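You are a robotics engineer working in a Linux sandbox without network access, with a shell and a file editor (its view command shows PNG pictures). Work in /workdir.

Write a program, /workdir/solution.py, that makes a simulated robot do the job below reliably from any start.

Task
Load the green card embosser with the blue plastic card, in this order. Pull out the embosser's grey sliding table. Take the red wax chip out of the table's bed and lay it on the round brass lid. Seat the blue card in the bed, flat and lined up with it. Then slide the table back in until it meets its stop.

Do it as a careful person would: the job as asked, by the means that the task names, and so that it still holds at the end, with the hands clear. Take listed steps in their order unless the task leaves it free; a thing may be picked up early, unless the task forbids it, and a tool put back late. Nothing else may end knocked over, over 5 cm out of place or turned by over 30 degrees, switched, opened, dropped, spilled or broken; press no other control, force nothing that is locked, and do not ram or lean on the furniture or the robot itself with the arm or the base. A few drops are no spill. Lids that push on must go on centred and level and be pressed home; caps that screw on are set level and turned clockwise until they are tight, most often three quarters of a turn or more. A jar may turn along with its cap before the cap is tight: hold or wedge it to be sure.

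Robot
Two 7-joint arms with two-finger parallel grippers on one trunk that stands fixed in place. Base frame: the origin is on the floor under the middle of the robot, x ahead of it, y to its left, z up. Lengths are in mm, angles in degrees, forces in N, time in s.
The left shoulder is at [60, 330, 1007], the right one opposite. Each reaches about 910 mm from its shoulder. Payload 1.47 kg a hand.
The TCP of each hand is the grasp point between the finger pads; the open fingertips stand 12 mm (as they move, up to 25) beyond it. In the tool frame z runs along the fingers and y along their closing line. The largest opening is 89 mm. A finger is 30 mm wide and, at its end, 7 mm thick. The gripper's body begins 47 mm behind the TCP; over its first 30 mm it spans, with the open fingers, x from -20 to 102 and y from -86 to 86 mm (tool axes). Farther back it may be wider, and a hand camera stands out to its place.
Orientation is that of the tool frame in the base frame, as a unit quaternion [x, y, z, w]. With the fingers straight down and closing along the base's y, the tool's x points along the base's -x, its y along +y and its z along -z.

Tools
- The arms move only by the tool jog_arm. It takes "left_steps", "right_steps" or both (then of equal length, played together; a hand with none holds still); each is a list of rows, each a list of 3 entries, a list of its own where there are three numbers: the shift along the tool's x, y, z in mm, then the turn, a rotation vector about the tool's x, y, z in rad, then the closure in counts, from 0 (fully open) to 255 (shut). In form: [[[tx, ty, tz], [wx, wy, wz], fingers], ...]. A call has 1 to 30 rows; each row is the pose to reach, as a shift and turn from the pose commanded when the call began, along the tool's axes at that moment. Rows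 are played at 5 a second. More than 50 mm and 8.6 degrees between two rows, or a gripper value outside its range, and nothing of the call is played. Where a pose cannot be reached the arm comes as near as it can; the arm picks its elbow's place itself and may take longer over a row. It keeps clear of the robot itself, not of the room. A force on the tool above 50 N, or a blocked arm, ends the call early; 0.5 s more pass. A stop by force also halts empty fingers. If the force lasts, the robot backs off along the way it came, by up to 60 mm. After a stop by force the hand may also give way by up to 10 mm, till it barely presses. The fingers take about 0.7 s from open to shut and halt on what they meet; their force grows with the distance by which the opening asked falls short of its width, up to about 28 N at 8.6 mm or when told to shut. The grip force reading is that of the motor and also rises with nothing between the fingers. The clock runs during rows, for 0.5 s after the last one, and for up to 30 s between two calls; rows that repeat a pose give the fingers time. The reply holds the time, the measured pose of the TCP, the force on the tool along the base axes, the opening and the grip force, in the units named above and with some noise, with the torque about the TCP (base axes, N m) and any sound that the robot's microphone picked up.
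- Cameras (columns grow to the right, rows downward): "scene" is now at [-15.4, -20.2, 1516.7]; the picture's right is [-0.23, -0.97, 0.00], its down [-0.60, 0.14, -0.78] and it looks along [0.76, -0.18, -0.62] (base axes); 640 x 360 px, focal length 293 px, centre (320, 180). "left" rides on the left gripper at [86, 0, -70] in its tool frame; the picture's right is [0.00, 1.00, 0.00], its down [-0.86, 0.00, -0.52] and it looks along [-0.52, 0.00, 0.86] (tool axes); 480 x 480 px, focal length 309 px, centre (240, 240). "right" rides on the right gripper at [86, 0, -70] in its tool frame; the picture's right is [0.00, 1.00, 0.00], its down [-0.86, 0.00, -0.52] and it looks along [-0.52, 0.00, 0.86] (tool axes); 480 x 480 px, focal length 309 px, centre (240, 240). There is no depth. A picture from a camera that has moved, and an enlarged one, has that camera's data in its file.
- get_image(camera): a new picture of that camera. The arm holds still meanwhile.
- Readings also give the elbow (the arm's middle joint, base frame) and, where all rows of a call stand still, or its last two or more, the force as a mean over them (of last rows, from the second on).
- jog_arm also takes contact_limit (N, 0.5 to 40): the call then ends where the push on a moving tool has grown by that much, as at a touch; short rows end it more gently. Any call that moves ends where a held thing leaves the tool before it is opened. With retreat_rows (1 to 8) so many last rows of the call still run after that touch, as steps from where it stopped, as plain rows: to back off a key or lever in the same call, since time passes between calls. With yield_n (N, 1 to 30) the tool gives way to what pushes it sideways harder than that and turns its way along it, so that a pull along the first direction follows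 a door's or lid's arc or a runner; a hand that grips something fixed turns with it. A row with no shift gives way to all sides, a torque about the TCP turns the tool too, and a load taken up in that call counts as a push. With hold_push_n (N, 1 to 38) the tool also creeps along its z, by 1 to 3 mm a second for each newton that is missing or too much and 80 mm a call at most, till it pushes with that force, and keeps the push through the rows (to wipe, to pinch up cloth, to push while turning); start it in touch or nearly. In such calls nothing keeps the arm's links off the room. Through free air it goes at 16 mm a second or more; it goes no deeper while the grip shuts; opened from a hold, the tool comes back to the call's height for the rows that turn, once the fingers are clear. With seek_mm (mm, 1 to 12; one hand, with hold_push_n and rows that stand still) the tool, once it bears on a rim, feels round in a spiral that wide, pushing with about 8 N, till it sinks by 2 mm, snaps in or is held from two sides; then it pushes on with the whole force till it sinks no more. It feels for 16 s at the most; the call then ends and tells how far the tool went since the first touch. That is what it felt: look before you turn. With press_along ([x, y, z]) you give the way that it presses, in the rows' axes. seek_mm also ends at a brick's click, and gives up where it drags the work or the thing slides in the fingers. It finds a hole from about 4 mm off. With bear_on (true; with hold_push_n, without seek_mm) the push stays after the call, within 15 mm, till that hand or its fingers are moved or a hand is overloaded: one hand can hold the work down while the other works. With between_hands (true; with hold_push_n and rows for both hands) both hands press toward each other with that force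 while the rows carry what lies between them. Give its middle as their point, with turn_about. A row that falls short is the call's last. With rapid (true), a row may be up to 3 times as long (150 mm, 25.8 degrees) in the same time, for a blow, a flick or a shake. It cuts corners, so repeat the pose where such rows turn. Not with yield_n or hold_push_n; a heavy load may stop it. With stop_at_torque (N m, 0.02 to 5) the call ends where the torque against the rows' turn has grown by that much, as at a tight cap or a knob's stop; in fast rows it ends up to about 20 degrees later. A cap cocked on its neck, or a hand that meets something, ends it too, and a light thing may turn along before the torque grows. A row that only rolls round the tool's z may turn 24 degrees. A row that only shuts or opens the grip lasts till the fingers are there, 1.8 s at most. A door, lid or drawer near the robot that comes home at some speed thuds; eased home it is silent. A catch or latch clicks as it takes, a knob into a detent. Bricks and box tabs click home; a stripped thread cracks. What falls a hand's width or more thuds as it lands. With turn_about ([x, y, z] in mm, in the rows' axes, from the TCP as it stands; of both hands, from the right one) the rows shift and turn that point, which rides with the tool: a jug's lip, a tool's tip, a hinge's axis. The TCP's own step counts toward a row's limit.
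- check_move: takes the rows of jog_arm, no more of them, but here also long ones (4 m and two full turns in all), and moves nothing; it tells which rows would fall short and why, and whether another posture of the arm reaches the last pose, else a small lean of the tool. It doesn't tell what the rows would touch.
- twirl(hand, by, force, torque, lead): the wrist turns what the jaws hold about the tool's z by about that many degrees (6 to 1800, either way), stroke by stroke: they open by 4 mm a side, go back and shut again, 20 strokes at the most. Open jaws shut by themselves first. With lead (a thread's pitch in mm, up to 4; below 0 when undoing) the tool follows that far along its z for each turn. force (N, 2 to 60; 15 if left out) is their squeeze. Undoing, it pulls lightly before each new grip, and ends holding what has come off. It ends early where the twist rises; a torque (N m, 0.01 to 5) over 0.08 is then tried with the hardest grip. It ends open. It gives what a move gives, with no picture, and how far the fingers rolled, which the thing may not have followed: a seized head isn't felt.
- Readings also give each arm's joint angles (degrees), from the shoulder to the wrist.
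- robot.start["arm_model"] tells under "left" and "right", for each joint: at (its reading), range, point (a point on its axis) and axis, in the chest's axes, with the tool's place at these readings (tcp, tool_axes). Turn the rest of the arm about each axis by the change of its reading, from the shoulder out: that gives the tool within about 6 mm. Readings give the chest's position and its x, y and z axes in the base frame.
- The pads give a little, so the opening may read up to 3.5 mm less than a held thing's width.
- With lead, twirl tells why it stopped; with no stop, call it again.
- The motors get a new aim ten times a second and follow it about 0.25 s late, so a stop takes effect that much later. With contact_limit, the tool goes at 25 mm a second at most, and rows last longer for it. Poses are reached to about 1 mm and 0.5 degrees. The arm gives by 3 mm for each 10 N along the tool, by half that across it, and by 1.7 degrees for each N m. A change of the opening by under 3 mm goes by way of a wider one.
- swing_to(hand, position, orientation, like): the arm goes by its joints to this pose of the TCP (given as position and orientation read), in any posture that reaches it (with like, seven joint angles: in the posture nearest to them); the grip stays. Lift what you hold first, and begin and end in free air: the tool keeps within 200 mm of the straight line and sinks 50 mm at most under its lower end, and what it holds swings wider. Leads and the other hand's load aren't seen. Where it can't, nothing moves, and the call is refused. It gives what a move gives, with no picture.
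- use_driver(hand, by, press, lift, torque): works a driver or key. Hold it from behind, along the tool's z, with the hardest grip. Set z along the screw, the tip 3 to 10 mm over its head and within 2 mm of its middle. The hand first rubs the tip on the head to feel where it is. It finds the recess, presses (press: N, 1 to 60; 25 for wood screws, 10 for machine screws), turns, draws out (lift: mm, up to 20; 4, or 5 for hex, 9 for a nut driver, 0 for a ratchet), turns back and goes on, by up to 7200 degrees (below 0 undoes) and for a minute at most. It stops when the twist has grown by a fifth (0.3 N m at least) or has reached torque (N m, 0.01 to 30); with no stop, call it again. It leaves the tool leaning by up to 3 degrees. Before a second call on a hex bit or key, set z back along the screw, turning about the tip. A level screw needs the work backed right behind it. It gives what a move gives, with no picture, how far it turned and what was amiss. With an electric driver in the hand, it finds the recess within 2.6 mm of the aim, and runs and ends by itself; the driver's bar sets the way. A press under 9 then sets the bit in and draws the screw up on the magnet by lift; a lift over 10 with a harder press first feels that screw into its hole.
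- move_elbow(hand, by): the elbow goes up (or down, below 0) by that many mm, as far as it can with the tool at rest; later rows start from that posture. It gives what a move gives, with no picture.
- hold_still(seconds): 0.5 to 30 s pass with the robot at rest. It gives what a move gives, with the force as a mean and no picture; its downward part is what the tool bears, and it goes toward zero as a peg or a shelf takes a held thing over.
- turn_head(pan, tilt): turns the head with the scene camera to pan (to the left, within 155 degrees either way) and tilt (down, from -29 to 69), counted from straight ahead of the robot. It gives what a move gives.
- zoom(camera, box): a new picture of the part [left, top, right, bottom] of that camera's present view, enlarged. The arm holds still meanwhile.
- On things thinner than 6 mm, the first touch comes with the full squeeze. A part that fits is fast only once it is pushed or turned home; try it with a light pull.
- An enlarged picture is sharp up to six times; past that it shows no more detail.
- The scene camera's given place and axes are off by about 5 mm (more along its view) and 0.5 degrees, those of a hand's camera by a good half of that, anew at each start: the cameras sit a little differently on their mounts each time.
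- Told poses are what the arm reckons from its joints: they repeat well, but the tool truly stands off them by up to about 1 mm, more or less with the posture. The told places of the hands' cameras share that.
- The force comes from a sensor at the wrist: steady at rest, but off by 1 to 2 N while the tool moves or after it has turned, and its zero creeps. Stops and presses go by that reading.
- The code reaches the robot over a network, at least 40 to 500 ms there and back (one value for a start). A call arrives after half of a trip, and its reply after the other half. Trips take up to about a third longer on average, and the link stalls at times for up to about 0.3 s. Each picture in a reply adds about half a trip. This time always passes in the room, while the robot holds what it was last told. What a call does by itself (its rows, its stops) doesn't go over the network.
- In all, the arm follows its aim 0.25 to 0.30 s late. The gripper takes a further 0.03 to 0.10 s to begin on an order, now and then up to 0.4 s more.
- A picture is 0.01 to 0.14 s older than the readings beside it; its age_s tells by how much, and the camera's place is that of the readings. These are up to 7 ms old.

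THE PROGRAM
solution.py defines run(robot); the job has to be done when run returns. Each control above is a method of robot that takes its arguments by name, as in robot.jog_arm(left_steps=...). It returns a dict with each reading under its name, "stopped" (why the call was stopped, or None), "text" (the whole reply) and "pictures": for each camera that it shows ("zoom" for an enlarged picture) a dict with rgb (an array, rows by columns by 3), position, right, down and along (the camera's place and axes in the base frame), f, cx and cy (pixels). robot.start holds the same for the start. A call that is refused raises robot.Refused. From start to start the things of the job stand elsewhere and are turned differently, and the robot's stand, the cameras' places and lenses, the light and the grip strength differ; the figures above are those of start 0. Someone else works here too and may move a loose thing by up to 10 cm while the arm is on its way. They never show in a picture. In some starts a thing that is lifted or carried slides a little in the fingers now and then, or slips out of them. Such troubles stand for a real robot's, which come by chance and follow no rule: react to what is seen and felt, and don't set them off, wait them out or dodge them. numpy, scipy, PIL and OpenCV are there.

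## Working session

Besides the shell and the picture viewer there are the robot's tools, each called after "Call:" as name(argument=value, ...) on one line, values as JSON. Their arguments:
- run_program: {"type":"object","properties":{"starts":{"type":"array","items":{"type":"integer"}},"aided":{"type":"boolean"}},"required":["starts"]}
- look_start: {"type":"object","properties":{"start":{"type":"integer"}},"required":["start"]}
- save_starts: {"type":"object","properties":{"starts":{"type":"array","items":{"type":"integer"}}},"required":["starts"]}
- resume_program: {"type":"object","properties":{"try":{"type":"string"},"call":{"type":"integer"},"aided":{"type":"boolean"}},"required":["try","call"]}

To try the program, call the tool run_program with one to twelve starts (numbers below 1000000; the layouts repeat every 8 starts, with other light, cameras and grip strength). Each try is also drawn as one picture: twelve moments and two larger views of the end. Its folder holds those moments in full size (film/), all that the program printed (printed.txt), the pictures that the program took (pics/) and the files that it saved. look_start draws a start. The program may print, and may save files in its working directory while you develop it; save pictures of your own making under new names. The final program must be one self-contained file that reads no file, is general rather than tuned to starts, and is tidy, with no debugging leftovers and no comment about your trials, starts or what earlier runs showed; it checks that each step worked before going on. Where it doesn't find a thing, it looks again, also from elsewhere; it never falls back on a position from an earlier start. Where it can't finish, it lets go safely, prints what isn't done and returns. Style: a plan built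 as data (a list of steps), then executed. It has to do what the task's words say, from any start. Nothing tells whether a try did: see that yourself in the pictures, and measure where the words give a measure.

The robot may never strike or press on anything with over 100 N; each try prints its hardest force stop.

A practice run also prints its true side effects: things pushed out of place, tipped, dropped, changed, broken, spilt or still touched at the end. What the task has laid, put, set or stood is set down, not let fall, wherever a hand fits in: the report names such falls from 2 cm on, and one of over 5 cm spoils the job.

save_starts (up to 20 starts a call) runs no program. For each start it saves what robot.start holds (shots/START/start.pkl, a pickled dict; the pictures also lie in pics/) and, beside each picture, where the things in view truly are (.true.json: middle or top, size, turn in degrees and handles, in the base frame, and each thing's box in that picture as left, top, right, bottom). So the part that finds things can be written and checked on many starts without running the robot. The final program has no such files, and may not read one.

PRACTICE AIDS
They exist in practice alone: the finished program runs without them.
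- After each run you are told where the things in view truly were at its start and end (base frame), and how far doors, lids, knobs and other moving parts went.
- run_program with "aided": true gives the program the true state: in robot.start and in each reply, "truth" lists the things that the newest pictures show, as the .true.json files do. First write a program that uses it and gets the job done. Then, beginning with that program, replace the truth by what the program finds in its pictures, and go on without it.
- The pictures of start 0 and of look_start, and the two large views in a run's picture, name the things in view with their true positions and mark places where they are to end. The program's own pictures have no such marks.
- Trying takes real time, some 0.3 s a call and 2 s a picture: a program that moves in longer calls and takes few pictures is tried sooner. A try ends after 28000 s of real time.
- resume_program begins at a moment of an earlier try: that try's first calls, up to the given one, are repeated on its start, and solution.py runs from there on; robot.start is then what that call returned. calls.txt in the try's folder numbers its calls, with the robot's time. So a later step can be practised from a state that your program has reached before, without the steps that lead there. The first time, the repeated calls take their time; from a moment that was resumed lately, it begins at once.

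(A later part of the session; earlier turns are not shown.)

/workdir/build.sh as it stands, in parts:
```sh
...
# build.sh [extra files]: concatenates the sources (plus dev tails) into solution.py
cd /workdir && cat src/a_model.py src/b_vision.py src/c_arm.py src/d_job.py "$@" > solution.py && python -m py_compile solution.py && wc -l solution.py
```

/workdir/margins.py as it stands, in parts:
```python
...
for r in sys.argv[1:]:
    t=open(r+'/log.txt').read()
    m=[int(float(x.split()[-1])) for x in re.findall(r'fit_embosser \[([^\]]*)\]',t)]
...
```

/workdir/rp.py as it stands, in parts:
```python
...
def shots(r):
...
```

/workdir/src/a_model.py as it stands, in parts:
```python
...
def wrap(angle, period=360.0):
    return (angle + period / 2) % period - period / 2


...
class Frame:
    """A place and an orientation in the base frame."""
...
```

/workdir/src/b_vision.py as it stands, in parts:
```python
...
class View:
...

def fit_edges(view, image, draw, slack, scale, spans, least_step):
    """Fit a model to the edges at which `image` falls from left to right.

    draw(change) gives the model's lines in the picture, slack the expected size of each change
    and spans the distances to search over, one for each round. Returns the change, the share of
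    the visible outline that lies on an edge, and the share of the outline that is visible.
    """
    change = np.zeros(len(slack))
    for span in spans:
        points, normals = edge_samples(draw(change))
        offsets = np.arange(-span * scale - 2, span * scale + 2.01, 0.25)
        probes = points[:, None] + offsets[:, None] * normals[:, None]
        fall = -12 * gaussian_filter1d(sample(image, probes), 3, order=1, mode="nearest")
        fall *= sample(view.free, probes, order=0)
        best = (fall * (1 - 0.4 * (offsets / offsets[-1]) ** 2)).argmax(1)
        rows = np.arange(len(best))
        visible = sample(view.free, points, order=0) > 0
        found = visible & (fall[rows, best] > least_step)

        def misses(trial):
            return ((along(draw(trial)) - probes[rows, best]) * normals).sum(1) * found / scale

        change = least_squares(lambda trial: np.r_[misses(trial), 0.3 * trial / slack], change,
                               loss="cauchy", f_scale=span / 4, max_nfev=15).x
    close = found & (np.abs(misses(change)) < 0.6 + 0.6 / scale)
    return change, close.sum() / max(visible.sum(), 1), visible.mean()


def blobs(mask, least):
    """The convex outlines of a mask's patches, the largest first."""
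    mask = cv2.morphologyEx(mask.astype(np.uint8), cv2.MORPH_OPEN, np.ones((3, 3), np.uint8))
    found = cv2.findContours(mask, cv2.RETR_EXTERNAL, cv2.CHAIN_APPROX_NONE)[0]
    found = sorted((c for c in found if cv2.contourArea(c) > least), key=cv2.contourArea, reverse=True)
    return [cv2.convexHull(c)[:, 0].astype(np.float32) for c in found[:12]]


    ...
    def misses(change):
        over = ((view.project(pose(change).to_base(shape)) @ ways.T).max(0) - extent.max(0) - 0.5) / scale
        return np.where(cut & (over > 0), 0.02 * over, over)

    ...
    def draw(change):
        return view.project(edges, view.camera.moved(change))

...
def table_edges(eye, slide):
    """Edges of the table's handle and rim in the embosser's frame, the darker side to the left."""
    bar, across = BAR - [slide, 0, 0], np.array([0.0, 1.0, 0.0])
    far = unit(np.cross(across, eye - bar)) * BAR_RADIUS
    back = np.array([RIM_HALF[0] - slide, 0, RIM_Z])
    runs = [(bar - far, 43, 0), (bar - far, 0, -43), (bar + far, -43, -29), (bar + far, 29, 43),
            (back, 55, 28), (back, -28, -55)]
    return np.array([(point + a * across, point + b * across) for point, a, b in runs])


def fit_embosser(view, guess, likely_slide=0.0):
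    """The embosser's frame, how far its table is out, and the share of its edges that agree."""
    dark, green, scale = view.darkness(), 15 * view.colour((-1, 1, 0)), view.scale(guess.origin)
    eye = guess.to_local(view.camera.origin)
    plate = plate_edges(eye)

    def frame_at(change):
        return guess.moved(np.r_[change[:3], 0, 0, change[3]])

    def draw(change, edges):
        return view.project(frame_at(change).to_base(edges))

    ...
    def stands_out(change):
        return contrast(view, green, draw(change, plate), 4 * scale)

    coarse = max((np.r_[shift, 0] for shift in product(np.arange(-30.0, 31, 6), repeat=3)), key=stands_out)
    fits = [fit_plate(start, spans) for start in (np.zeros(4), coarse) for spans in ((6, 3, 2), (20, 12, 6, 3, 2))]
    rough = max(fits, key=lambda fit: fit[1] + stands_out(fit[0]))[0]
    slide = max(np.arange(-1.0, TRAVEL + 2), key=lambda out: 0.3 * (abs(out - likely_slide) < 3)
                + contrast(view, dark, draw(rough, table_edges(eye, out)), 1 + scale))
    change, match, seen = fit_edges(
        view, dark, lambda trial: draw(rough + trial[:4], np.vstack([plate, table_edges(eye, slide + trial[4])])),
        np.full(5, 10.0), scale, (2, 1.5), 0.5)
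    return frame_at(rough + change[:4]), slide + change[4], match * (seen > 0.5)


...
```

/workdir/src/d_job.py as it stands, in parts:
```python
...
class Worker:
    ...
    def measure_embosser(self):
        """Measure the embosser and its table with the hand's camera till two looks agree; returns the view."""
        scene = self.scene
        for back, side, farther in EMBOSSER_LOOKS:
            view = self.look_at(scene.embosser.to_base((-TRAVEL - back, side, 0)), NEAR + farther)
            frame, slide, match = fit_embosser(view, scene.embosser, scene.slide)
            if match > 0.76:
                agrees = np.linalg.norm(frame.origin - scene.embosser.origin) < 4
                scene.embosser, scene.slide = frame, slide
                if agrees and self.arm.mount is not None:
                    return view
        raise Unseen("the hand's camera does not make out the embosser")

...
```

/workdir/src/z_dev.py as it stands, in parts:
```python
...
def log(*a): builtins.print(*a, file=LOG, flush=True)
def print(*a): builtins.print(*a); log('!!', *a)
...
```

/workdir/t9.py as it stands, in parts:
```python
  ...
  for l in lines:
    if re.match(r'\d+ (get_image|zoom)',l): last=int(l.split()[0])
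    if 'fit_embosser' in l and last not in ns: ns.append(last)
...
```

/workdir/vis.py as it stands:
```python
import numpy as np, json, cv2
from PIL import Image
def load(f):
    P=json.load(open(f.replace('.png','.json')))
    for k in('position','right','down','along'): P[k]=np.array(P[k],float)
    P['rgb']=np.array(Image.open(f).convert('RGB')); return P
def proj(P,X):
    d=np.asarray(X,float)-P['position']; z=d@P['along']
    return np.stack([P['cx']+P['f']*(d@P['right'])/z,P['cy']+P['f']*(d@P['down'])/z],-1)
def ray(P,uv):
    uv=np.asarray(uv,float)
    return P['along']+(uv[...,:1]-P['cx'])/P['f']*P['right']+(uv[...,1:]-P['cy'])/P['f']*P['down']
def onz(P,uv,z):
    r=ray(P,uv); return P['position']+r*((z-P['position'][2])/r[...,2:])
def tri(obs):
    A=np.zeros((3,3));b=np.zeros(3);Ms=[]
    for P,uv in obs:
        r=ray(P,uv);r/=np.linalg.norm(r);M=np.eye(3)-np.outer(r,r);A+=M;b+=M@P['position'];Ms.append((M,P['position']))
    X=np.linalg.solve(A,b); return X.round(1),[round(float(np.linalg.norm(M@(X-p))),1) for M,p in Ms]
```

```bash
cd /workdir && grep -B2 thud runs/024_start104/log.txt | cut -c1-260; cat > /tmp/d.py <<'E'
import sys; sys.path.insert(0,'/workdir')
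import rp
from rp import *
src=open('src/b_vision.py').read(); a=src.index('def fit_edges'); b=src.index('def blobs')
exec(src[a:b].replace("    return change, close","    global LAST; LAST=(visible,found,close,misses(change))\n    return change, close"),rp.__dict__)
for r in ('runs/024_start100','runs/024_start107','runs/024_start102'):
  lines=open(r+'/log.txt').read().split('\n'); ns=[]
  for l in lines:
    if re.match(r'\d+ (get_image|zoom)',l): last=int(l.split()[0])
    if 'fit_embosser' in l: ns.append(last)
  for n,f,h,v,T,E in shots(r):
    if n not in (ns[2],ns[3],ns[-1]): continue
    fr,sl,m=rp.fit_embosser(v,Frame(E)); vis,fo,cl,mi=[x.reshape(-1,8) for x in rp.LAST]
    print(r[5:],n,fr.origin-E,round(sl,1),round(m,2)); print('  unfound',(vis&~fo).sum(1),'off',(fo&~cl).sum(1),np.median(mi,1)[-6:])
E
python /tmp/d.py
```

```text
75 l 3 rows -> [638.6 170.8 942.6 -90.   -0.1  31.9] w 12.0 F [-0.4, -0.2, -0.3] q [-32, 16, 50, 118, -48, 27, -37] t 173.2   
76 l 23 rows -> [728.5 170.8 942.3 -89.9  -0.2  31.8] w 12.0 F [-1.3, 2.7, -0.1] q [-21, 33, 44, 96, -53, 36, -41] t 178.5 {'contact_limit': 20}  
77 l 30 rows -> [733.5 170.8 942.5 -89.9  -0.2  31.6] w 12.0 F [-0.6, 2.6, 0.1] q [-21, 34, 43, 95, -53, 37, -41] t 184.6 {'contact_limit': 8} stopped in row 27 (left hand): the force on the tool changed b thud
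024_start100 15 [ 1.   1.5 -2.9] 0.2 0.82
  unfound [0 0 0 0 0 0 0 0 0 0 0 0 6 4 0 0] off [0 0 0 1 0 0 0 0 0 0 0 0 2 4 0 0] [-0.   0.1  0.   0.6  0.   0. ]
024_start100 30 [ 1.2  1.5 -2.1] 95.6 0.9
  unfound [0 0 0 0 0 0 0 0 0 0 0 0 0 0 0 0] off [0 0 0 1 0 0 0 0 0 0 0 0 2 8 0 0] [-0.  -0.   1.   1.2  0.6  0.4]
024_start100 86 [ 1.   1.3 -2.6] 0.3 0.84
  unfound [0 0 0 1 0 0 0 0 0 0 0 0 2 6 0 0] off [0 1 0 0 0 0 0 0 0 0 0 0 4 1 0 0] [0.  0.  1.1 0.  0.  0. ]
024_start107 15 [ 0.4  0.5 -0.7] 0.4 0.94
  unfound [0 0 0 0 0 0 0 0 0 0 0 0 2 0 0 0] off [0 0 0 0 0 0 0 0 1 0 0 0 2 1 0 0] [0.1 0.2 1.  1.  0.  0. ]
024_start107 30 [ 0.4  0.6 -0.1] 95.1 0.94
  unfound [0 0 0 0 0 0 0 0 0 0 0 0 0 0 0 0] off [0 0 0 0 0 0 0 1 1 0 0 0 0 4 0 0] [0.  0.1 1.  1.1 0.3 0. ]
024_start107 95 [1.4 0.5 1.6] 0.6 0.81
  unfound [0 0 0 0 0 0 0 0 0 0 0 0 0 0 0 0] off [0 0 0 0 0 0 0 1 1 0 0 0 8 8 0 0] [0.1 0.1 1.4 1.4 0.  0. ]
024_start102 14 [ 0.  -0.4 -0.4] 0.3 0.89
  unfound [0 0 0 0 0 0 0 0 0 0 0 0 2 0 0 0] off [0 0 0 0 0 0 0 1 0 0 0 0 3 5 0 0] [0.1 0.1 1.  1.2 0.  0. ]
024_start102 29 [-0.2 -0.5  0.4] 95.0 0.99
  unfound [0 0 0 0 0 0 0 0 0 0 0 0 0 0 0 0] off [0 0 0 0 0 0 0 0 1 0 0 0 0 0 0 0] [0.1 0.1 0.9 0.7 0.1 0.3]
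024_start102 83 [ 0.3 -0.5 -0.8] 0.3 0.83
  unfound [0 0 0 0 0 0 0 0 0 0 0 0 2 0 0 0] off [0 0 0 0 0 0 0 1 1 0 0 0 6 6 0 0] [-0.   0.2  1.2  1.2  0.   0. ]
```

```bash
cd /workdir && python - <<'E'
def rep(a,b):
    global s
    assert s.count(a)==1,a
    s=s.replace(a,b)
p='src/b_vision.py'; s=open(p).read()
rep('''    """Edges of the table's handle and rim in the embosser's frame, the darker side to the left."""''','''    """Edges of the table's handle and rim in the embosser's frame, the darker side to the left.

    The first four show at any slide; the others are faint where the dark plate lies behind them.
    """''')
rep('''    runs = [(bar - far, 43, 0), (bar - far, 0, -43), (bar + far, -43, -29), (bar + far, 29, 43),
            (back, 55, 28), (back, -28, -55)]''','''    runs = [(bar - far, 43, 0), (bar - far, 0, -43), (back, 55, 28), (back, -28, -55),
            (bar + far, -43, -29), (bar + far, 29, 43)]''')
rep('''    change, match, seen = fit_edges(
        view, dark, lambda trial: draw(rough + trial[:4], np.vstack([plate, table_edges(eye, slide + trial[4])])),
        np.full(5, 10.0), scale, (2, 1.5), 0.5)
''','''
    def draw_with_table(trial):
        return draw(rough + trial[:4], np.vstack([plate, table_edges(eye, slide + trial[4])[:4]]))

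    change, match, seen = fit_edges(view, dark, draw_with_table, np.full(5, 10.0), scale, (2, 1.5), 0.5)
''')
open(p,'w').write(s)
p='src/d_job.py'; s=open(p).read()
rep("if match > 0.76:","if match > 0.84:")
open(p,'w').write(s)
E
cat > t11.py <<'E'
from rp import *
for r in sys.argv[1:]:
  lines=open(r+'/log.txt').read().split('\n'); ns=[]; out=[]
  for l in lines:
    if re.match(r'\d+ (get_image|zoom)',l): last=int(l.split()[0])
    if 'fit_embosser' in l: ns.append(last)
  for n,f,h,v,T,E in shots(r):
    if n not in ns: continue
    fr,sl,m=fit_embosser(v,Frame(E+[3,-3,3])); out.append(np.r_[fr.origin-E,wrap(sl,95),m*100])
  o=np.array(out); print(r[5:],'head',o[0],'hand max',np.abs(o[1:,:4]).max(0),o[1:,4].round().astype(int))
E
python t11.py runs/024* runs/023* runs/014*
```

```text
024_start100 head [-5.5 -4.2  6.4 14.2 85.5] hand max [1.2 1.5 2.9 0.4] [99 99 99 97 98]
024_start101 head [ 0.3 -5.1 11.7 15.3 72.7] hand max [0.4 0.5 0.3 0.3] [100  99 100  98  97]
024_start102 head [  5.6 -22.6   1.1  14.7  77.6] hand max [0.2 0.5 0.6 0.3] [97 99 99 99 97]
024_start103 head [ 7.7 -7.   5.4 14.5 87.9] hand max [1.3 0.7 1.1 0.4] [ 99 100 100 100 100]
024_start104 head [ 8.2 -9.   1.6 16.3 90.4] hand max [1.2 1.5 0.6 0.3] [100 100 100 100 100]
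024_start105 head [ 3.6  4.   5.3 14.4 87.2] hand max [0.8 0.5 1.3 0.3] [100 100  99  98  99]
024_start106 head [-7.7  3.6  1.5 -0.7 92.8] hand max [0.8 0.8 1.1 0.2] [ 99 100  99 100 100  99]
024_start107 head [-1.2 -2.5  2.7 17.2 86.5] hand max [1.5 0.6 1.7 0.4] [97 99 97 99 99 97]
023_start10 head [-3.   4.1 -4.9 15.9 77.5] hand max [0.6 0.4 0.5 0.5] [99 98 99 97 98 97]
023_start30 head [-8.2  2.1  6.5 13.6 90. ] hand max [0.7 0.4 0.5 0.4] [100  99  99 100  99]
023_start31 head [-0.9  4.1  6.8 14.  86.2] hand max [0.4 1.1 0.4 0.4] [100 100 100 100 100]
023_start33 head [ 4.5 -0.2 -4.1 12.9 93.6] hand max [0.4 1.  0.6 0.2] [100 100  99  99  99]
014_start11 head [-2.1  0.8 -1.8 19.5 80.4] hand max [2.1 2.3 2.1 0.4] [96 99 99 99 98 97]
014_start13 head [-6.7 -3.9 13.3 13.8 88.2] hand max [0.2 1.7 1.  0.2] [100 100 100 100  99]
014_start16 head [ -9.   -7.  -10.2  11.8  93.5] hand max [0.6 1.  0.6 0.3] [ 97  98  99 100  99]
```

```bash
cd /workdir && cat build.sh && wc -l src/*.py && cat src/a_model.py src/b_vision.py
```

```text
#!/bin/bash
# build.sh [extra files]: concatenates the sources (plus dev tails) into solution.py
cd /workdir && cat src/a_model.py src/b_vision.py src/c_arm.py src/d_job.py "$@" > solution.py && python -m py_compile solution.py && wc -l solution.py
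  252 src/a_model.py
  348 src/b_vision.py
  108 src/c_arm.py
  763 src/d_job.py
   54 src/z_dev.py
   21 src/z_exp.py
   25 src/z_test.py
 1571 total
"""Load the card embosser: table out, wax chip onto the lid, card into the bed, table in.

Lengths are in mm, angles in degrees and forces in N. A hand's pose is the array
[x, y, z, heading, lean, tilt]: the place of its TCP, the bearing of its camera's side, how far
the fingers lean toward that bearing, and how far their closing line is tilted out of the level.
The "toe" is the point between the lower corners of the fingertips of a leaning hand.
"""
from collections import Counter, namedtuple
from functools import lru_cache
from itertools import groupby, product

import cv2
import numpy as np
from scipy.ndimage import gaussian_filter1d, map_coordinates
from scipy.optimize import least_squares
from scipy.spatial.transform import Rotation

UP = np.array([0.0, 0.0, 1.0])


class Setback(Exception):
    """An attempt at a step went wrong; the step may be tried again."""


class NoRoom(Setback):
    """No pose or path of the hand is clear and within reach."""


class ShortReach(Setback):
    """The arm's posture keeps it from a pose."""


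class Unseen(Setback):
    """The embosser does not show where it was taken to be."""


# ---------------------------------------------------------------- geometry

def unit(v):
    return v / np.linalg.norm(v, axis=-1, keepdims=True)


def wrap(angle, period=360.0):
    return (angle + period / 2) % period - period / 2


def bearing(v):
    return np.degrees(np.arctan2(v[1], v[0]))


def turn(axes, angles):
    return Rotation.from_euler(axes, angles, degrees=True).as_matrix()


class Frame:
    """A place and an orientation in the base frame."""

    def __init__(self, origin, axes=None):
        self.origin = np.array(origin, float)
        self.axes = np.eye(3) if axes is None else axes

    def to_base(self, points):
        return np.asarray(points, float) @ self.axes.T + self.origin

    def to_local(self, points):
        return (np.asarray(points, float) - self.origin) @ self.axes

    def seen_from(self, other):
        return Frame(other.to_local(self.origin), other.axes.T @ self.axes)

    def moved(self, change):
        """This frame, shifted along and turned about its own axes."""
        spin = Rotation.from_rotvec(change[3:], degrees=True).as_matrix()
        return Frame(self.to_base(change[:3]), self.axes @ spin)

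    @property
    def yaw(self):
        return bearing(self.axes[:, 0])

    @property
    def slope(self):
        return np.degrees(np.arccos(min(1.0, abs(self.axes[2, 2]))))


def box(x, y, z, rounding=0.0):
    """An upright block from its ranges: middle, half size, radius of its upright edges, yaw."""
    spans = np.array([x, y, z], float)
    return np.r_[spans.mean(1), np.ptp(spans, axis=1) / 2, rounding, 0.0]


def disc(x, y, radius, z):
    return box((x - radius, x + radius), (y - radius, y + radius), z, radius)


def mirrored(*blocks):
    return [block * [1, side, 1, 1, 1, 1, 1, 1] for block in blocks for side in (1, -1)]


def corners(block):
    return block[:3] + block[3:6] * np.array(list(product((-1, 1), repeat=3)))


def placed(blocks, frame):
    blocks = np.array(blocks)
    blocks[:, :3] = frame.to_base(blocks[:, :3])
    blocks[:, 7] = frame.yaw
    return blocks


def side_gaps(points, blocks):
    """Level distance of each point from each block's footprint, below zero inside it."""
    dx, dy = (points[:, None, k] - blocks[:, k] for k in (0, 1))
    cos, sin = np.cos(np.radians(blocks[:, 7])), np.sin(np.radians(blocks[:, 7]))
    a = np.abs(dx * cos + dy * sin) - blocks[:, 3] + blocks[:, 6]
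    b = np.abs(dy * cos - dx * sin) - blocks[:, 4] + blocks[:, 6]
    return corner_gap(a, b) - blocks[:, 6]


def corner_gap(a, b):
    return np.hypot(np.maximum(a, 0), np.maximum(b, 0)) + np.minimum(np.maximum(a, b), 0)


def gaps(points, blocks):
    """Distance of each point from the nearest block."""
    above = np.abs(points[:, None, 2] - blocks[:, 2]) - blocks[:, 5]
    return corner_gap(side_gaps(points, blocks), above).min(1)


def tops(blocks):
    return blocks[:, 2] + blocks[:, 5]


def floor_under(point, blocks):
    """The height of the highest block whose footprint holds the point."""
    return tops(blocks)[side_gaps(point[None], blocks)[0] < 0].max(initial=tops(blocks).min())


def loop(points):
    """The edges of a closed outline."""
    return np.stack([points, np.roll(points, -1, 0)], 1)


# ---------------------------------------------------------------- the things

# The embosser's frame lies on the middle of the bed with the table shut; x points into it.
TRAVEL = 95.0
COUNTER_Z, PLATE_Z, RIM_Z = -24.0, -18.0, 3.0
PLATE_FRONT, PLATE_BACK, PLATE_SIDE = -70.0, 126.0, 94.0
BED_HALF, RIM_HALF = np.array([42.0, 54.0]), np.array([48.5, 60.5])
BAR, BAR_RADIUS, BAR_HALF = np.array([-77.0, 0.0, 2.0]), 6.0, 45.0
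BASE_BLOCKS = [box((-400, 400), (-900, 900), (COUNTER_Z - 100, COUNTER_Z)),
               box((PLATE_FRONT, PLATE_BACK), (-PLATE_SIDE, PLATE_SIDE), (COUNTER_Z, PLATE_Z)),
               *mirrored(box((-64, 57), (63, 71), (PLATE_Z, -7)), disc(-58, 82, 8, (PLATE_Z, -11)))]
PRESS_BLOCKS = [box((55, 125), (-28, 28), (PLATE_Z, 175)), box((-31, 60), (-30, 30), (98, 170)),
                disc(0, 0, 12, (54, 100)), disc(0, 0, 21, (35, 54)),
                box((-8, 32), (-55, -30), (138, 230)), box((-37, 8), (-60, -26), (230, 326))]
TABLE_BLOCKS = [box((-49, 49), (-61, 61), (-17, 0)), box((-49, -42), (-61, 61), (0, RIM_Z)),
                box((42, 49), (-61, 61), (0, RIM_Z)), box((-82, -72), (-45, 45), (-3, 7)),
                *mirrored(box((-49, 49), (54, 61), (0, RIM_Z)), box((-72, -49), (17.5, 27), (-10, 4)))]

CARD_LENGTH, CARD_WIDTH, CARD_THICK = 85.6, 54.0, 0.8
CARD_CORNERS = np.array([[1, 1, 0], [-1, 1, 0], [-1, -1, 0], [1, -1, 0]]) * [CARD_LENGTH / 2, CARD_WIDTH / 2, 0]
CHIP_HEIGHT, CHIP_WIDTH, CHIP_FACE = 13.0, 18.1, 34.5
CHIP_CORNERS = np.array([[x, y, z] for x, y in ((15.3, 0), (0, 10.8), (-15.3, 0), (0, -10.8))
                         for z in (-6.3, 6.3)])
LID_RADIUS, LID_HEIGHT = 39.0, 11.0
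CORK_RADIUS, CORK_HEIGHT = 16.0, 24.0
LOOSE_THINGS = ("lid", "chip", "card")
SHAPES = {"chip": CHIP_CORNERS, "card": CARD_CORNERS}
ROUND_THINGS = {"lid": (LID_RADIUS, LID_HEIGHT), "cork": (CORK_RADIUS, CORK_HEIGHT)}


# ---------------------------------------------------------------- the hand

FULL_OPEN = 89.0
FINGERS_DOWN = np.diag([1.0, -1.0, -1.0])
CAMERA_PLACE, CAMERA_AXIS = np.array([86.0, 0.0, -70.0]), np.array([-0.52, 0.0, 0.86])


def tip_length(width):
    """How far the fingertips stand beyond the TCP; their links swing them out as they close."""
    return np.sqrt(55.0 ** 2 - (width / 2 - 9.0) ** 2) - 30.0


def tool_axes(angles):
    heading, lean, tilt = angles
    return turn("ZXY", [heading, tilt, -lean]) @ FINGERS_DOWN


def tool_angles(axes):
    heading, tilt, back = Rotation.from_matrix(axes @ FINGERS_DOWN).as_euler("ZXY", degrees=True)
    return np.array([heading, -back, tilt])


def tool_frame(pose):
    return Frame(pose[:3], tool_axes(pose[3:]))


def toe(width):
    return np.array([-15.0, 0.0, tip_length(width)])


def pose_for(tool_point, point, angles):
    """The pose that brings a point of the tool's frame to a point of the base frame."""
    return np.r_[point - tool_axes(angles) @ tool_point, angles]


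def shifted(pose, shift):
    return np.r_[pose[:3] + shift, pose[3:]]


def waypoints(start, goal, pace):
    """Evenly spaced poses after `start`, at most `pace` and 7.5 degrees apart."""
    change = goal - start
    count = int(max(np.linalg.norm(change[:3]) / pace, np.abs(change[3:]).sum() / 7.5)) + 1
    return np.linspace(start, goal, count + 1)[1:]


def finger_blocks(width):
    """Fingertips, fingers, links and knuckles in the tool's frame."""
    y, z = width / 2, tip_length(width)
    knuckle_y, knuckle_z = (np.interp(width, (0, 54, 89), at) for at in ((53, 76, 86), (-40, -53, -70)))
    return mirrored(box((-15, 15), (y, y + 7), (z - 10, z)),
                    box((-15, 15), (y, y + 13), (z - 38, z - 10)),
                    box((-15, 15), (y, y + 24), (z - 65, z - 38)),
                    box((-7, 7), (y + 10, knuckle_y), (knuckle_z - 14, knuckle_z + 18)))


WRIST_BLOCKS = [box((-27, 27), (-52, 52), (-85, -50)), box((-37, 37), (-52, 52), (-145, -85)),
                box((-58, -34), (-16, 16), (-120, -82)), box((74, 108), (-13, 13), (-95, -62)),
                box((35, 75), (-7, 7), (-135, -90)), box((-42, 42), (-42, 42), (-290, -145))]


@lru_cache(maxsize=None)
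def hand_skin(width):
    """Points on the hand's surface, and the room that each is to keep."""
    points, room = [], []
    for k, block in enumerate(finger_blocks(width) + WRIST_BLOCKS):
        pitch, margin = (5.0, 0.8) if k < 2 else (10.0, 1.0) if k < 4 else (17.0, 5.0)
        grid = np.array(list(product(*(np.linspace(-1, 1, int(2 * half / pitch) + 2) for half in block[3:6]))))
        skin = block[:3] + block[3:6] * grid[np.abs(grid).max(1) == 1]
        points.append(skin)
        room.append(np.full(len(skin), margin))
    return np.vstack(points), np.concatenate(room)


def clearance(pose, skin, blocks):
    """How much more than its room the hand keeps from the blocks."""
    points, room = skin
    return (gaps(tool_frame(pose).to_base(points), blocks) - room).min()


# ---------------------------------------------------------------- seeing

class View:
    """A picture with its camera. `free` marks the pixels that nothing known stands in front of."""

    def __init__(self, picture, mount=(0.0,) * 6):
        axes = np.array([picture["right"], picture["down"], picture["along"]], float).T
        self.camera = Frame(picture["position"], axes).moved(np.array(mount))
        self.focal = picture["f"]
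        self.centre = np.array([picture["cx"], picture["cy"]]) - 0.5
        self.rgb = cv2.GaussianBlur(np.asarray(picture["rgb"], np.float32), (0, 0), 0.7)
        self.free = np.zeros(self.rgb.shape[:2], np.uint8)
        self.free[3:-3, 3:-3] = 1

    def project(self, points, camera=None):
        seen = (camera or self.camera).to_local(points)
        return seen[..., :2] / np.maximum(seen[..., 2:], 1.0) * self.focal + self.centre

    def at_height(self, pixels, z):
        """Where the rays through these pixels meet the level z."""
        flat = (np.asarray(pixels, float) - self.centre) / self.focal
        rays = flat @ self.camera.axes[:, :2].T + self.camera.axes[:, 2]
        return self.camera.origin + rays * (z - self.camera.origin[2]) / np.minimum(rays[..., 2:], -1e-3)

    def scale(self, point):
        """Pixels to the millimetre at this point."""
        return self.focal / max(self.camera.to_local(point)[2], 1.0)

    def hide(self, blocks, frame):
        for block in blocks:
            points = frame.to_base(corners(block))
            if self.camera.to_local(points)[:, 2].min() > 5:
                hull = cv2.convexHull(np.round(self.project(points)).astype(np.int32))
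                cv2.fillConvexPoly(self.free, hull, 0)

    def shows(self, points):
        return sample(self.free, self.project(points), order=0) > 0

    def darkness(self):
        return -np.sqrt(self.rgb.mean(2))

    def colour(self, weights):
        """A mix of red, green and blue, as a share of the brightness."""
        return self.rgb @ np.array(weights, np.float32) / (self.rgb.sum(2) + 30)


def sample(image, pixels, order=1):
    return map_coordinates(image, [pixels[..., 1], pixels[..., 0]], order=order, mode="nearest")


def along(edges, count=8):
    share = (np.arange(count)[:, None] + 0.5) / count
    return (edges[:, :1] * (1 - share) + edges[:, 1:] * share).reshape(-1, edges.shape[-1])


def edge_samples(lines, count=8):
    """Points on lines in a picture, and the normals that point to the lines' right."""
    way = unit(lines[:, 1] - lines[:, 0] + 1e-9)
    return along(lines, count), np.repeat(way[:, ::-1] * [-1, 1], count, 0)


def contrast(view, image, lines, reach):
    """How much higher the image is to the left of the lines than to their right, where they show."""
    points, normals = edge_samples(lines)
    step = sample(image, points - reach * normals) - sample(image, points + reach * normals)
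    visible = sample(view.free, points, order=0) > 0
    return np.clip(step, -2, 2)[visible].sum() / max(visible.sum(), 0.4 * len(points))


def fit_edges(view, image, draw, slack, scale, spans, least_step):
    """Fit a model to the edges at which `image` falls from left to right.

    draw(change) gives the model's lines in the picture, slack the expected size of each change
    and spans the distances to search over, one for each round. Returns the change, the share of
    the visible outline that lies on an edge, and the share of the outline that is visible.
    """
    change = np.zeros(len(slack))
    for span in spans:
        points, normals = edge_samples(draw(change))
        offsets = np.arange(-span * scale - 2, span * scale + 2.01, 0.25)
        probes = points[:, None] + offsets[:, None] * normals[:, None]
        fall = -12 * gaussian_filter1d(sample(image, probes), 3, order=1, mode="nearest")
        fall *= sample(view.free, probes, order=0)
        best = (fall * (1 - 0.4 * (offsets / offsets[-1]) ** 2)).argmax(1)
        rows = np.arange(len(best))
        visible = sample(view.free, points, order=0) > 0
        found = visible & (fall[rows, best] > least_step)

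        def misses(trial):
            return ((along(draw(trial)) - probes[rows, best]) * normals).sum(1) * found / scale

        change = least_squares(lambda trial: np.r_[misses(trial), 0.3 * trial / slack], change,
                               loss="cauchy", f_scale=span / 4, max_nfev=15).x
    close = found & (np.abs(misses(change)) < 0.6 + 0.6 / scale)
    return change, close.sum() / max(visible.sum(), 1), visible.mean()


def blobs(mask, least):
    """The convex outlines of a mask's patches, the largest first."""
    mask = cv2.morphologyEx(mask.astype(np.uint8), cv2.MORPH_OPEN, np.ones((3, 3), np.uint8))
    found = cv2.findContours(mask, cv2.RETR_EXTERNAL, cv2.CHAIN_APPROX_NONE)[0]
    found = sorted((c for c in found if cv2.contourArea(c) > least), key=cv2.contourArea, reverse=True)
    return [cv2.convexHull(c)[:, 0].astype(np.float32) for c in found[:12]]


def fit_outline(view, hull, shape, guess, slack):
    """Fit a convex shape to a patch's outline. Returns its frame and the mean miss in mm."""
    angles = np.linspace(0, 2 * np.pi, 32, endpoint=False)
    ways = np.c_[np.cos(angles), np.sin(angles)]
    extent = hull @ ways.T
    cut = sample(cv2.erode(view.free, np.ones((7, 7), np.uint8)), hull[extent.argmax(0)], order=0) == 0
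    scale = view.scale(guess.origin)

    def pose(change):
        spin = Rotation.from_rotvec(change[3:] * slack[3:], degrees=True).as_matrix()
        return Frame(guess.origin + change[:3] * slack[:3], spin @ guess.axes)

    def misses(change):
        over = ((view.project(pose(change).to_base(shape)) @ ways.T).max(0) - extent.max(0) - 0.5) / scale
        return np.where(cut & (over > 0), 0.02 * over, over)

    change = least_squares(lambda trial: np.r_[np.arcsinh(misses(trial)), trial], np.zeros(6), max_nfev=25).x
    return pose(change), np.abs(misses(change)).mean()


def finger_edges(width):
    """The fingertips' outline as the hand's camera sees it, with the finger to the left."""
    y, z = width / 2, tip_length(width)
    edges = np.array([[(-15, y, z - 28), (-15, y, z - 5)],
                      [(-10, y, z - 1), (10, y, z - 1)],
                      [(14.5, y + 3, z - 1), (14.5, y + 6, z - 1)],
                      [(15, y + 7.1, z - 4), (15, y + 7.1, z - 15)]])
    return np.vstack([edges * [1, -1, 1], edges[:, ::-1]])


def find_mount(view, tool, width):
    """How the hand's camera sits off its told place, from where it sees the fingertips."""
    edges, dark = tool.to_base(finger_edges(width)), view.darkness()

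    def draw(change):
        return view.project(edges, view.camera.moved(change))

    steps = np.arange(-10.0, 10.1, 2)
    trials = [np.r_[x, y, 1.5 * z, 0, 0, 0] for x, y, z in product(steps, repeat=3)]
    start = max(trials, key=lambda trial: contrast(view, dark, draw(trial), 5))
    change, match, _ = fit_edges(view, dark, lambda trial: draw(start + trial), np.array([9, 9, 9, 0.05, 0.05, 0.5]),
                                 view.scale(tool.origin), (3, 1.5, 0.8), 0.7)
    return start + change if match > 0.8 else None


def embosser_guesses(view):
    """Rough frames of things that are green where the embosser is, the likeliest first."""
    green = np.clip(np.minimum(view.colour((-1, 1, 0)), view.colour((0, 1, -1))) / 0.02, -0.5, 1)
    green[view.rgb.max(2) > 1.1 * np.median(view.rgb.max(2))] = -0.5
    inside = [(x, y, PLATE_Z) for x in range(-35, 101, 15) for y in (-82, 82)]
    inside += [(x, y, PLATE_Z) for x in (85, 110) for y in (-62, -45, 45, 62)]
    inside += [(x, y, 170) for x in range(-15, 106, 30) for y in (-15, 15)]
    outside = [(x, y, 0) for x in (-30, 0, 30) for y in (-45, -30, 30, 45)]
    outside += [(x, y, COUNTER_Z) for x in range(-60, 121, 30) for y in (-108, 108)]
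    outside += [(-92, y, COUNTER_Z) for y in range(-90, 91, 30)]
    outside += [(x, y, 150) for x in (-15, 30, 75) for y in (-55, 55)]
    marks = np.array(inside + outside, float)
    weights = np.r_[np.full(len(inside), 1 / len(inside)), np.full(len(outside), -1 / len(outside))]

    def score(trials):
        points = marks @ turn("z", trials[:, 3:]).transpose(0, 2, 1) + trials[:, None, :3]
        return sample(green, view.project(points)) @ weights

    rng = np.random.default_rng(0)
    pixels = np.argwhere(green > 0.6)[:, ::-1]
    if not len(pixels):
        return []
    count = 30000
    spots = view.at_height(rng.choice(pixels, count), rng.uniform(650, 1150, (count, 1)))
    yaws = rng.uniform(-50, 50, (count, 1))
    trials = np.c_[spots - np.einsum("nij,nj->ni", turn("z", yaws), rng.choice(marks[:20], count)), yaws]
    trials = trials[np.abs(np.hypot(trials[:, 0], trials[:, 1]) - 750) < 400]
    trials = trials[np.argsort(-score(trials))] if len(trials) else trials
    guesses = []
    while len(trials) >= 2 and len(guesses) < 4:
        apart = np.linalg.norm(view.project(trials[:, :3]) - view.project(trials[0, :3]), axis=1)
        near = apart < 120 * view.scale(trials[0, :3])
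        best, trials = trials[near][:30], trials[~near]
        for jitter in 10 * 0.8 ** np.arange(12):
            a, b, c = (rng.choice(best, 400) for _ in range(3))
            pool = np.vstack([best, a + 0.7 * (b - c) + rng.normal(0, jitter, a.shape) * [1, 1, 1, 0.5]])
            best = pool[np.argsort(-score(pool))[:30]]
        guesses.append((score(best[:1])[0], Frame(best[0, :3], turn("z", best[0, 3]))))
    return [frame for merit, frame in sorted(guesses, key=lambda guess: -guess[0]) if merit > 0.5]


def plate_edges(eye):
    """The base plate's outline seen from `eye`, in the embosser's frame, the plate to the left."""
    front = COUNTER_Z if eye[0] < PLATE_FRONT else PLATE_Z
    edges = []
    for side in (1, -1):
        y, z = side * PLATE_SIDE, COUNTER_Z if side * eye[1] > PLATE_SIDE else PLATE_Z
        half = [[(PLATE_BACK, side * 45, PLATE_Z), (PLATE_BACK, side * 72, PLATE_Z)],
                [(120, y, z), (60, y, z)], [(60, y, z), (0, y, z)], [(0, y, z), (-64, y, z)],
                [(PLATE_FRONT, side * 90, front), (PLATE_FRONT, side * 70, front)]]
        edges += [edge[::side] for edge in half]
    return np.array(edges, float)


def table_edges(eye, slide):
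    """Edges of the table's handle and rim in the embosser's frame, the darker side to the left.

    The first four show at any slide; the others are faint where the dark plate lies behind them.
    """
    bar, across = BAR - [slide, 0, 0], np.array([0.0, 1.0, 0.0])
    far = unit(np.cross(across, eye - bar)) * BAR_RADIUS
    back = np.array([RIM_HALF[0] - slide, 0, RIM_Z])
    runs = [(bar - far, 43, 0), (bar - far, 0, -43), (back, 55, 28), (back, -28, -55),
            (bar + far, -43, -29), (bar + far, 29, 43)]
    return np.array([(point + a * across, point + b * across) for point, a, b in runs])


def fit_embosser(view, guess, likely_slide=0.0):
    """The embosser's frame, how far its table is out, and the share of its edges that agree."""
    dark, green, scale = view.darkness(), 15 * view.colour((-1, 1, 0)), view.scale(guess.origin)
    eye = guess.to_local(view.camera.origin)
    plate = plate_edges(eye)

    def frame_at(change):
        return guess.moved(np.r_[change[:3], 0, 0, change[3]])

    def draw(change, edges):
        return view.project(frame_at(change).to_base(edges))

    def fit_plate(start, spans):
        change, match, _ = fit_edges(view, dark, lambda trial: draw(start + trial, plate),
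                                     np.array([40, 40, 40, 15]), scale, spans, 0.7)
        return start + change, match

    def stands_out(change):
        return contrast(view, green, draw(change, plate), 4 * scale)

    coarse = max((np.r_[shift, 0] for shift in product(np.arange(-30.0, 31, 6), repeat=3)), key=stands_out)
    fits = [fit_plate(start, spans) for start in (np.zeros(4), coarse) for spans in ((6, 3, 2), (20, 12, 6, 3, 2))]
    rough = max(fits, key=lambda fit: fit[1] + stands_out(fit[0]))[0]
    slide = max(np.arange(-1.0, TRAVEL + 2), key=lambda out: 0.3 * (abs(out - likely_slide) < 3)
                + contrast(view, dark, draw(rough, table_edges(eye, out)), 1 + scale))

    def draw_with_table(trial):
        return draw(rough + trial[:4], np.vstack([plate, table_edges(eye, slide + trial[4])[:4]]))

    change, match, seen = fit_edges(view, dark, draw_with_table, np.full(5, 10.0), scale, (2, 1.5), 0.5)
    return frame_at(rough + change[:4]), slide + change[4], match * (seen > 0.5)


def refine_card(view, guess, slack=(10.0,) * 6):
    """The frame of the card's upper face from its edges, and the share of them that was found."""
    blue = view.rgb[..., 2] - view.rgb[..., 0]
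    outline = loop(np.stack([CARD_CORNERS, loop(CARD_CORNERS).mean(1)], 1).reshape(-1, 3))
    change, match, seen = fit_edges(view, blue, lambda trial: view.project(guess.moved(trial).to_base(outline)),
                                    np.array(slack), view.scale(guess.origin), (4, 2, 1), 6.0)
    return guess.moved(change), match * seen


def find_card(view, counter):
    """The card's frame, lying flat or leaning on something over this counter, or None."""
    blue = view.colour((-1, 0, 1)) * (view.colour((-0.45, 1, -0.55)) > 0) * view.free
    best, best_match = None, 0.55
    for level in (0.08, 0.05, 0.11):
        for hull in blobs(blue > level, 150):
            flat = view.at_height(hull, counter + 15)[:, :2].astype(np.float32)
            middle, size, yaw = cv2.minAreaRect(flat)
            if not (45 < max(size) < 150 and 20 < min(size) < 90):
                continue
            axes = turn("z", yaw if size[0] > size[1] else yaw + 90)
            fits = [fit_outline(view, hull, CARD_CORNERS, Frame([*middle, counter + 15], axes @ turn("xy", tip)),
                                np.array([100, 100, 20, 40, 40, 100]))
                    for tip in ((0, 0), (30, 0), (-30, 0), (0, 25), (0, -25))]
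            for rough, miss in sorted(fits, key=lambda fit: fit[1])[:3]:
                card, match = refine_card(view, rough)
                heights = card.to_base(CARD_CORNERS)[:, 2] - counter
                leeway = 0.04 * np.linalg.norm(card.origin - view.camera.origin)
                match -= 0.001 * card.slope + 0.02 * miss
                if match > best_match and -leeway < heights.min() < 35 + leeway:
                    best, best_match = card, match
        if best_match > 0.85:
            break
    return best


def find_chip(view, floors):
    """The chip's frame, lying flat or on its side on one of these blocks, or None."""
    red = view.colour((1, -2, 1)) * (view.colour((1, 0, -1)) > 0.12) * view.free
    best, best_miss = None, 1.3
    for hull in blobs(red > 0.3, 40) + blobs(red > 0.2, 40):
        middle = (hull.min(0) + hull.max(0)) / 2
        floor = max(top for top in tops(floors)
                    if floor_under(view.at_height(middle, top + CHIP_HEIGHT / 2), floors) >= top)
        if not 120 < cv2.contourArea(hull) / view.scale(view.at_height(middle, floor)) ** 2 < 1100:
            continue
        rests = [(CHIP_HEIGHT, turn("z", yaw)) for yaw in range(0, 180, 45)]
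        rests += [(CHIP_WIDTH, turn("ZXZ", [yaw, 90, CHIP_FACE])) for yaw in range(0, 360, 60)]
        for height, axes in rests:
            guess = Frame(view.at_height(middle, floor + height / 2), axes)
            chip, miss = fit_outline(view, hull, CHIP_CORNERS, guess, np.array([50, 50, 1, 1, 1, 200]))
            miss += 0.15 * (height == CHIP_WIDTH)
            if miss < best_miss:
                best, best_miss = chip, miss
    return best


def refine_lid(view, guess):
    """The middle of the lid's top, from the edge at which its brass gives way to paler wood."""
    outward = turn("z", np.arange(0, 360, 15)[:, None])[:, :, 0]
    rim = guess + LID_RADIUS * outward
    rim[((view.camera.origin - rim) * outward).sum(1) > 0] -= LID_HEIGHT * UP
    change, match, _ = fit_edges(view, view.colour((0.5, 0.5, -1)), lambda trial: view.project(loop(rim) + [*trial, 0]),
                                 np.full(2, 8.0), view.scale(guess), (9, 4, 2), 0.008)
    return guess + [*change, 0], match


def find_lid(view, counter):
    """The middle of the lid's top, or None: a brass-coloured circle of the lid's size."""
    top, pitch = counter + LID_HEIGHT, 1.5
    rows, columns = view.free.shape
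    middle = view.at_height((columns / 2, rows / 2), top)
    steps = np.arange(-400, 400, pitch)
    grid = middle + np.stack(np.meshgrid(steps, steps, [0.0]), -1)[:, :, 0]
    pixels = view.project(grid).astype(np.float32)
    plan = cv2.GaussianBlur(np.log(cv2.remap(view.rgb, pixels, None, cv2.INTER_LINEAR) + 10), (0, 0), 0.8)
    free = cv2.erode(cv2.remap(view.free, pixels, None, cv2.INTER_NEAREST), np.ones((5, 5), np.uint8))
    slope = (cv2.Sobel(plan, -1, 1, 0) + 1j * cv2.Sobel(plan, -1, 0, 1)) / 8
    grain = (slope ** 2).sum(2) / ((np.abs(slope) ** 2).sum(2) + 0.03 ** 2) * free

    near = np.arange(-30, 31) * pitch
    offsets = near + 1j * near[:, None]
    ring = np.exp(-((np.abs(offsets) - LID_RADIUS) / 1.5) ** 2)
    face = np.abs(offsets) < LID_RADIUS - 4

    def mean(image, weights, total):
        return cv2.filter2D(image.astype(np.float32), -1, (weights / total.sum()).astype(np.float32))

    radial = ring * np.exp(2j * np.angle(offsets))
    seen = mean(free, ring, ring)
    roundness = (mean(grain.real, radial.real, ring) + mean(grain.imag, radial.imag, ring)) / np.maximum(seen, 0.55)
    red, green, blue = plan.transpose(2, 0, 1)
    brass = (green - blue > 0.2) & (red > green - 0.03) & (red - green < 0.6) & (free > 0)
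    roundness[(seen < 0.45) | (mean(brass, face, face) < 0.55 * mean(free, face, face))] = 0
    best = np.unravel_index(roundness.argmax(), roundness.shape)
    lid, match = refine_lid(view, grid[best])
    return Frame(lid) if roundness[best] + match > 1.15 else None
```

```bash
cd /workdir && cat src/c_arm.py
```

```text
# ---------------------------------------------------------------- the arms

SHOULDER, REST_OFFSET = np.array([60.0, 330.0, 1007.0]), np.array([350.0, 40.0, 160.0])
REST_JOINTS = [0, -45, 0, 130, 0, 65, 0]
WRIST_LENGTH, WRIST_OFFSET, REACH = 247.0, 76.0, 638.0
BRISK, GUARD = 35.0, 12.0


class Arm:
    """One arm with its gripper. `opening` is what the fingers were told, `width` what they read."""

    def __init__(self, robot, hand):
        self.robot, self.hand = robot, hand
        self.side = 1 if hand == "left" else -1
        self.shoulder = SHOULDER * [1, self.side, 1]
        self.rest = np.r_[self.shoulder + REST_OFFSET * [1, self.side, 1], 0, 25, 0]
        self.opening = FULL_OPEN
        self.mount = None
        self.note(robot.start)

    def note(self, reply):
        """Take over a reply's readings. The heading is counted the way that the wrist is wound."""
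        heading, lean, tilt = tool_angles(Rotation.from_quat(reply[f"{self.hand}_orientation"]).as_matrix())
        wound = self.side * reply[f"{self.hand}_joint angles"][-1]
        self.pose = np.r_[reply[f"{self.hand}_position"], wound / 2 + wrap(heading - wound / 2), lean, tilt]
        self.width = reply[f"{self.hand}_gripper_width"]
        return reply

    @property
    def tool(self):
        return tool_frame(self.pose)

    @property
    def holds(self):
        return self.width > self.opening + 0.7

    def stretch(self, pose):
        """The least distance from the shoulder to the wrist's joint that this pose takes."""
        fingers = tool_axes(pose[3:])[:, 2]
        span = self.shoulder - pose[:3] + WRIST_LENGTH * fingers
        return np.hypot(span @ fingers, np.linalg.norm(np.cross(span, fingers)) - WRIST_OFFSET)

    def strain(self, pose):
        """What a pose costs: nothing well within reach, infinitely much beyond it."""
        stretch, twist = self.stretch(pose), abs(pose[3] + 20 * self.side)
        if stretch > REACH or twist > 130 or not -5 < pose[4] < 60:
            return np.inf
        return max(0.0, stretch - 610) / 10 + max(0.0, twist - 80) / 10

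    def is_at(self, pose, within):
        return np.abs(self.pose - pose).max() < within

    def play(self, poses, **options):
        """Play these poses as the rows of one call; returns why it stopped early, or None.

        Where a thing slips out, the fingers get time to close, so that their width shows it.
        """
        tool, closure = self.tool, round(255 * (1 - self.opening / FULL_OPEN))
        rows = [[tool.to_local(pose[:3]).tolist(),
                 Rotation.from_matrix(tool.axes.T @ tool_axes(pose[3:])).as_rotvec().tolist(),
                 closure] for pose in poses]
        stopped = self.note(self.robot.jog_arm(**{f"{self.hand}_steps": rows}, **options))["stopped"]
        if stopped and "left the tool" in stopped:
            self.note(self.robot.hold_still(seconds=0.7))
        return stopped

    def glide(self, goal, pace=BRISK, **options):
        """Go straight to a pose at `pace` a row; returns why the hand stopped early, or None."""
        for _ in range(5):
            poses = waypoints(self.pose, goal, pace)
            stopped = self.play(poses[:30], **options)
            if stopped or len(poses) <= 30:
                return stopped
        return "the arm does not get there"

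    def feel(self, way, near, far, pace, limit):
        """Creep along `way`, by `far` at most, and return how far it was to the touch, or None.

        A stop before `near` counts as a touch only if it comes again at the same place.
        """
        start, gone = self.pose, -np.inf
        for _ in range(6):
            if not self.glide(shifted(start, far * way), pace, contact_limit=limit):
                return None
            before, gone = gone, (self.pose - start)[:3] @ way
            if gone > near or gone - before < 0.7:
                break
        return gone

    def press(self, force, shift=None):
        """Bear down with this force, standing still or while moving by `shift`."""
        poses = [self.pose] * 8 if shift is None else waypoints(self.pose, shifted(self.pose, shift), 5)
        return self.play(poses[:30], hold_push_n=force, press_along=(-self.tool.axes[2]).tolist())

    def set_fingers(self, opening):
        self.opening = min(opening, FULL_OPEN)
        self.play([self.pose] * 3)

    def picture(self):
        return self.robot.get_image(camera=self.hand)["pictures"][self.hand]

    def unwind(self):
        """Go to the rest pose by the joints, into a plain posture."""
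        self.note(self.robot.swing_to(
            hand=self.hand, position=self.rest[:3].tolist(), like=REST_JOINTS,
            orientation=Rotation.from_matrix(tool_axes(self.rest[3:])).as_quat().tolist()))
```

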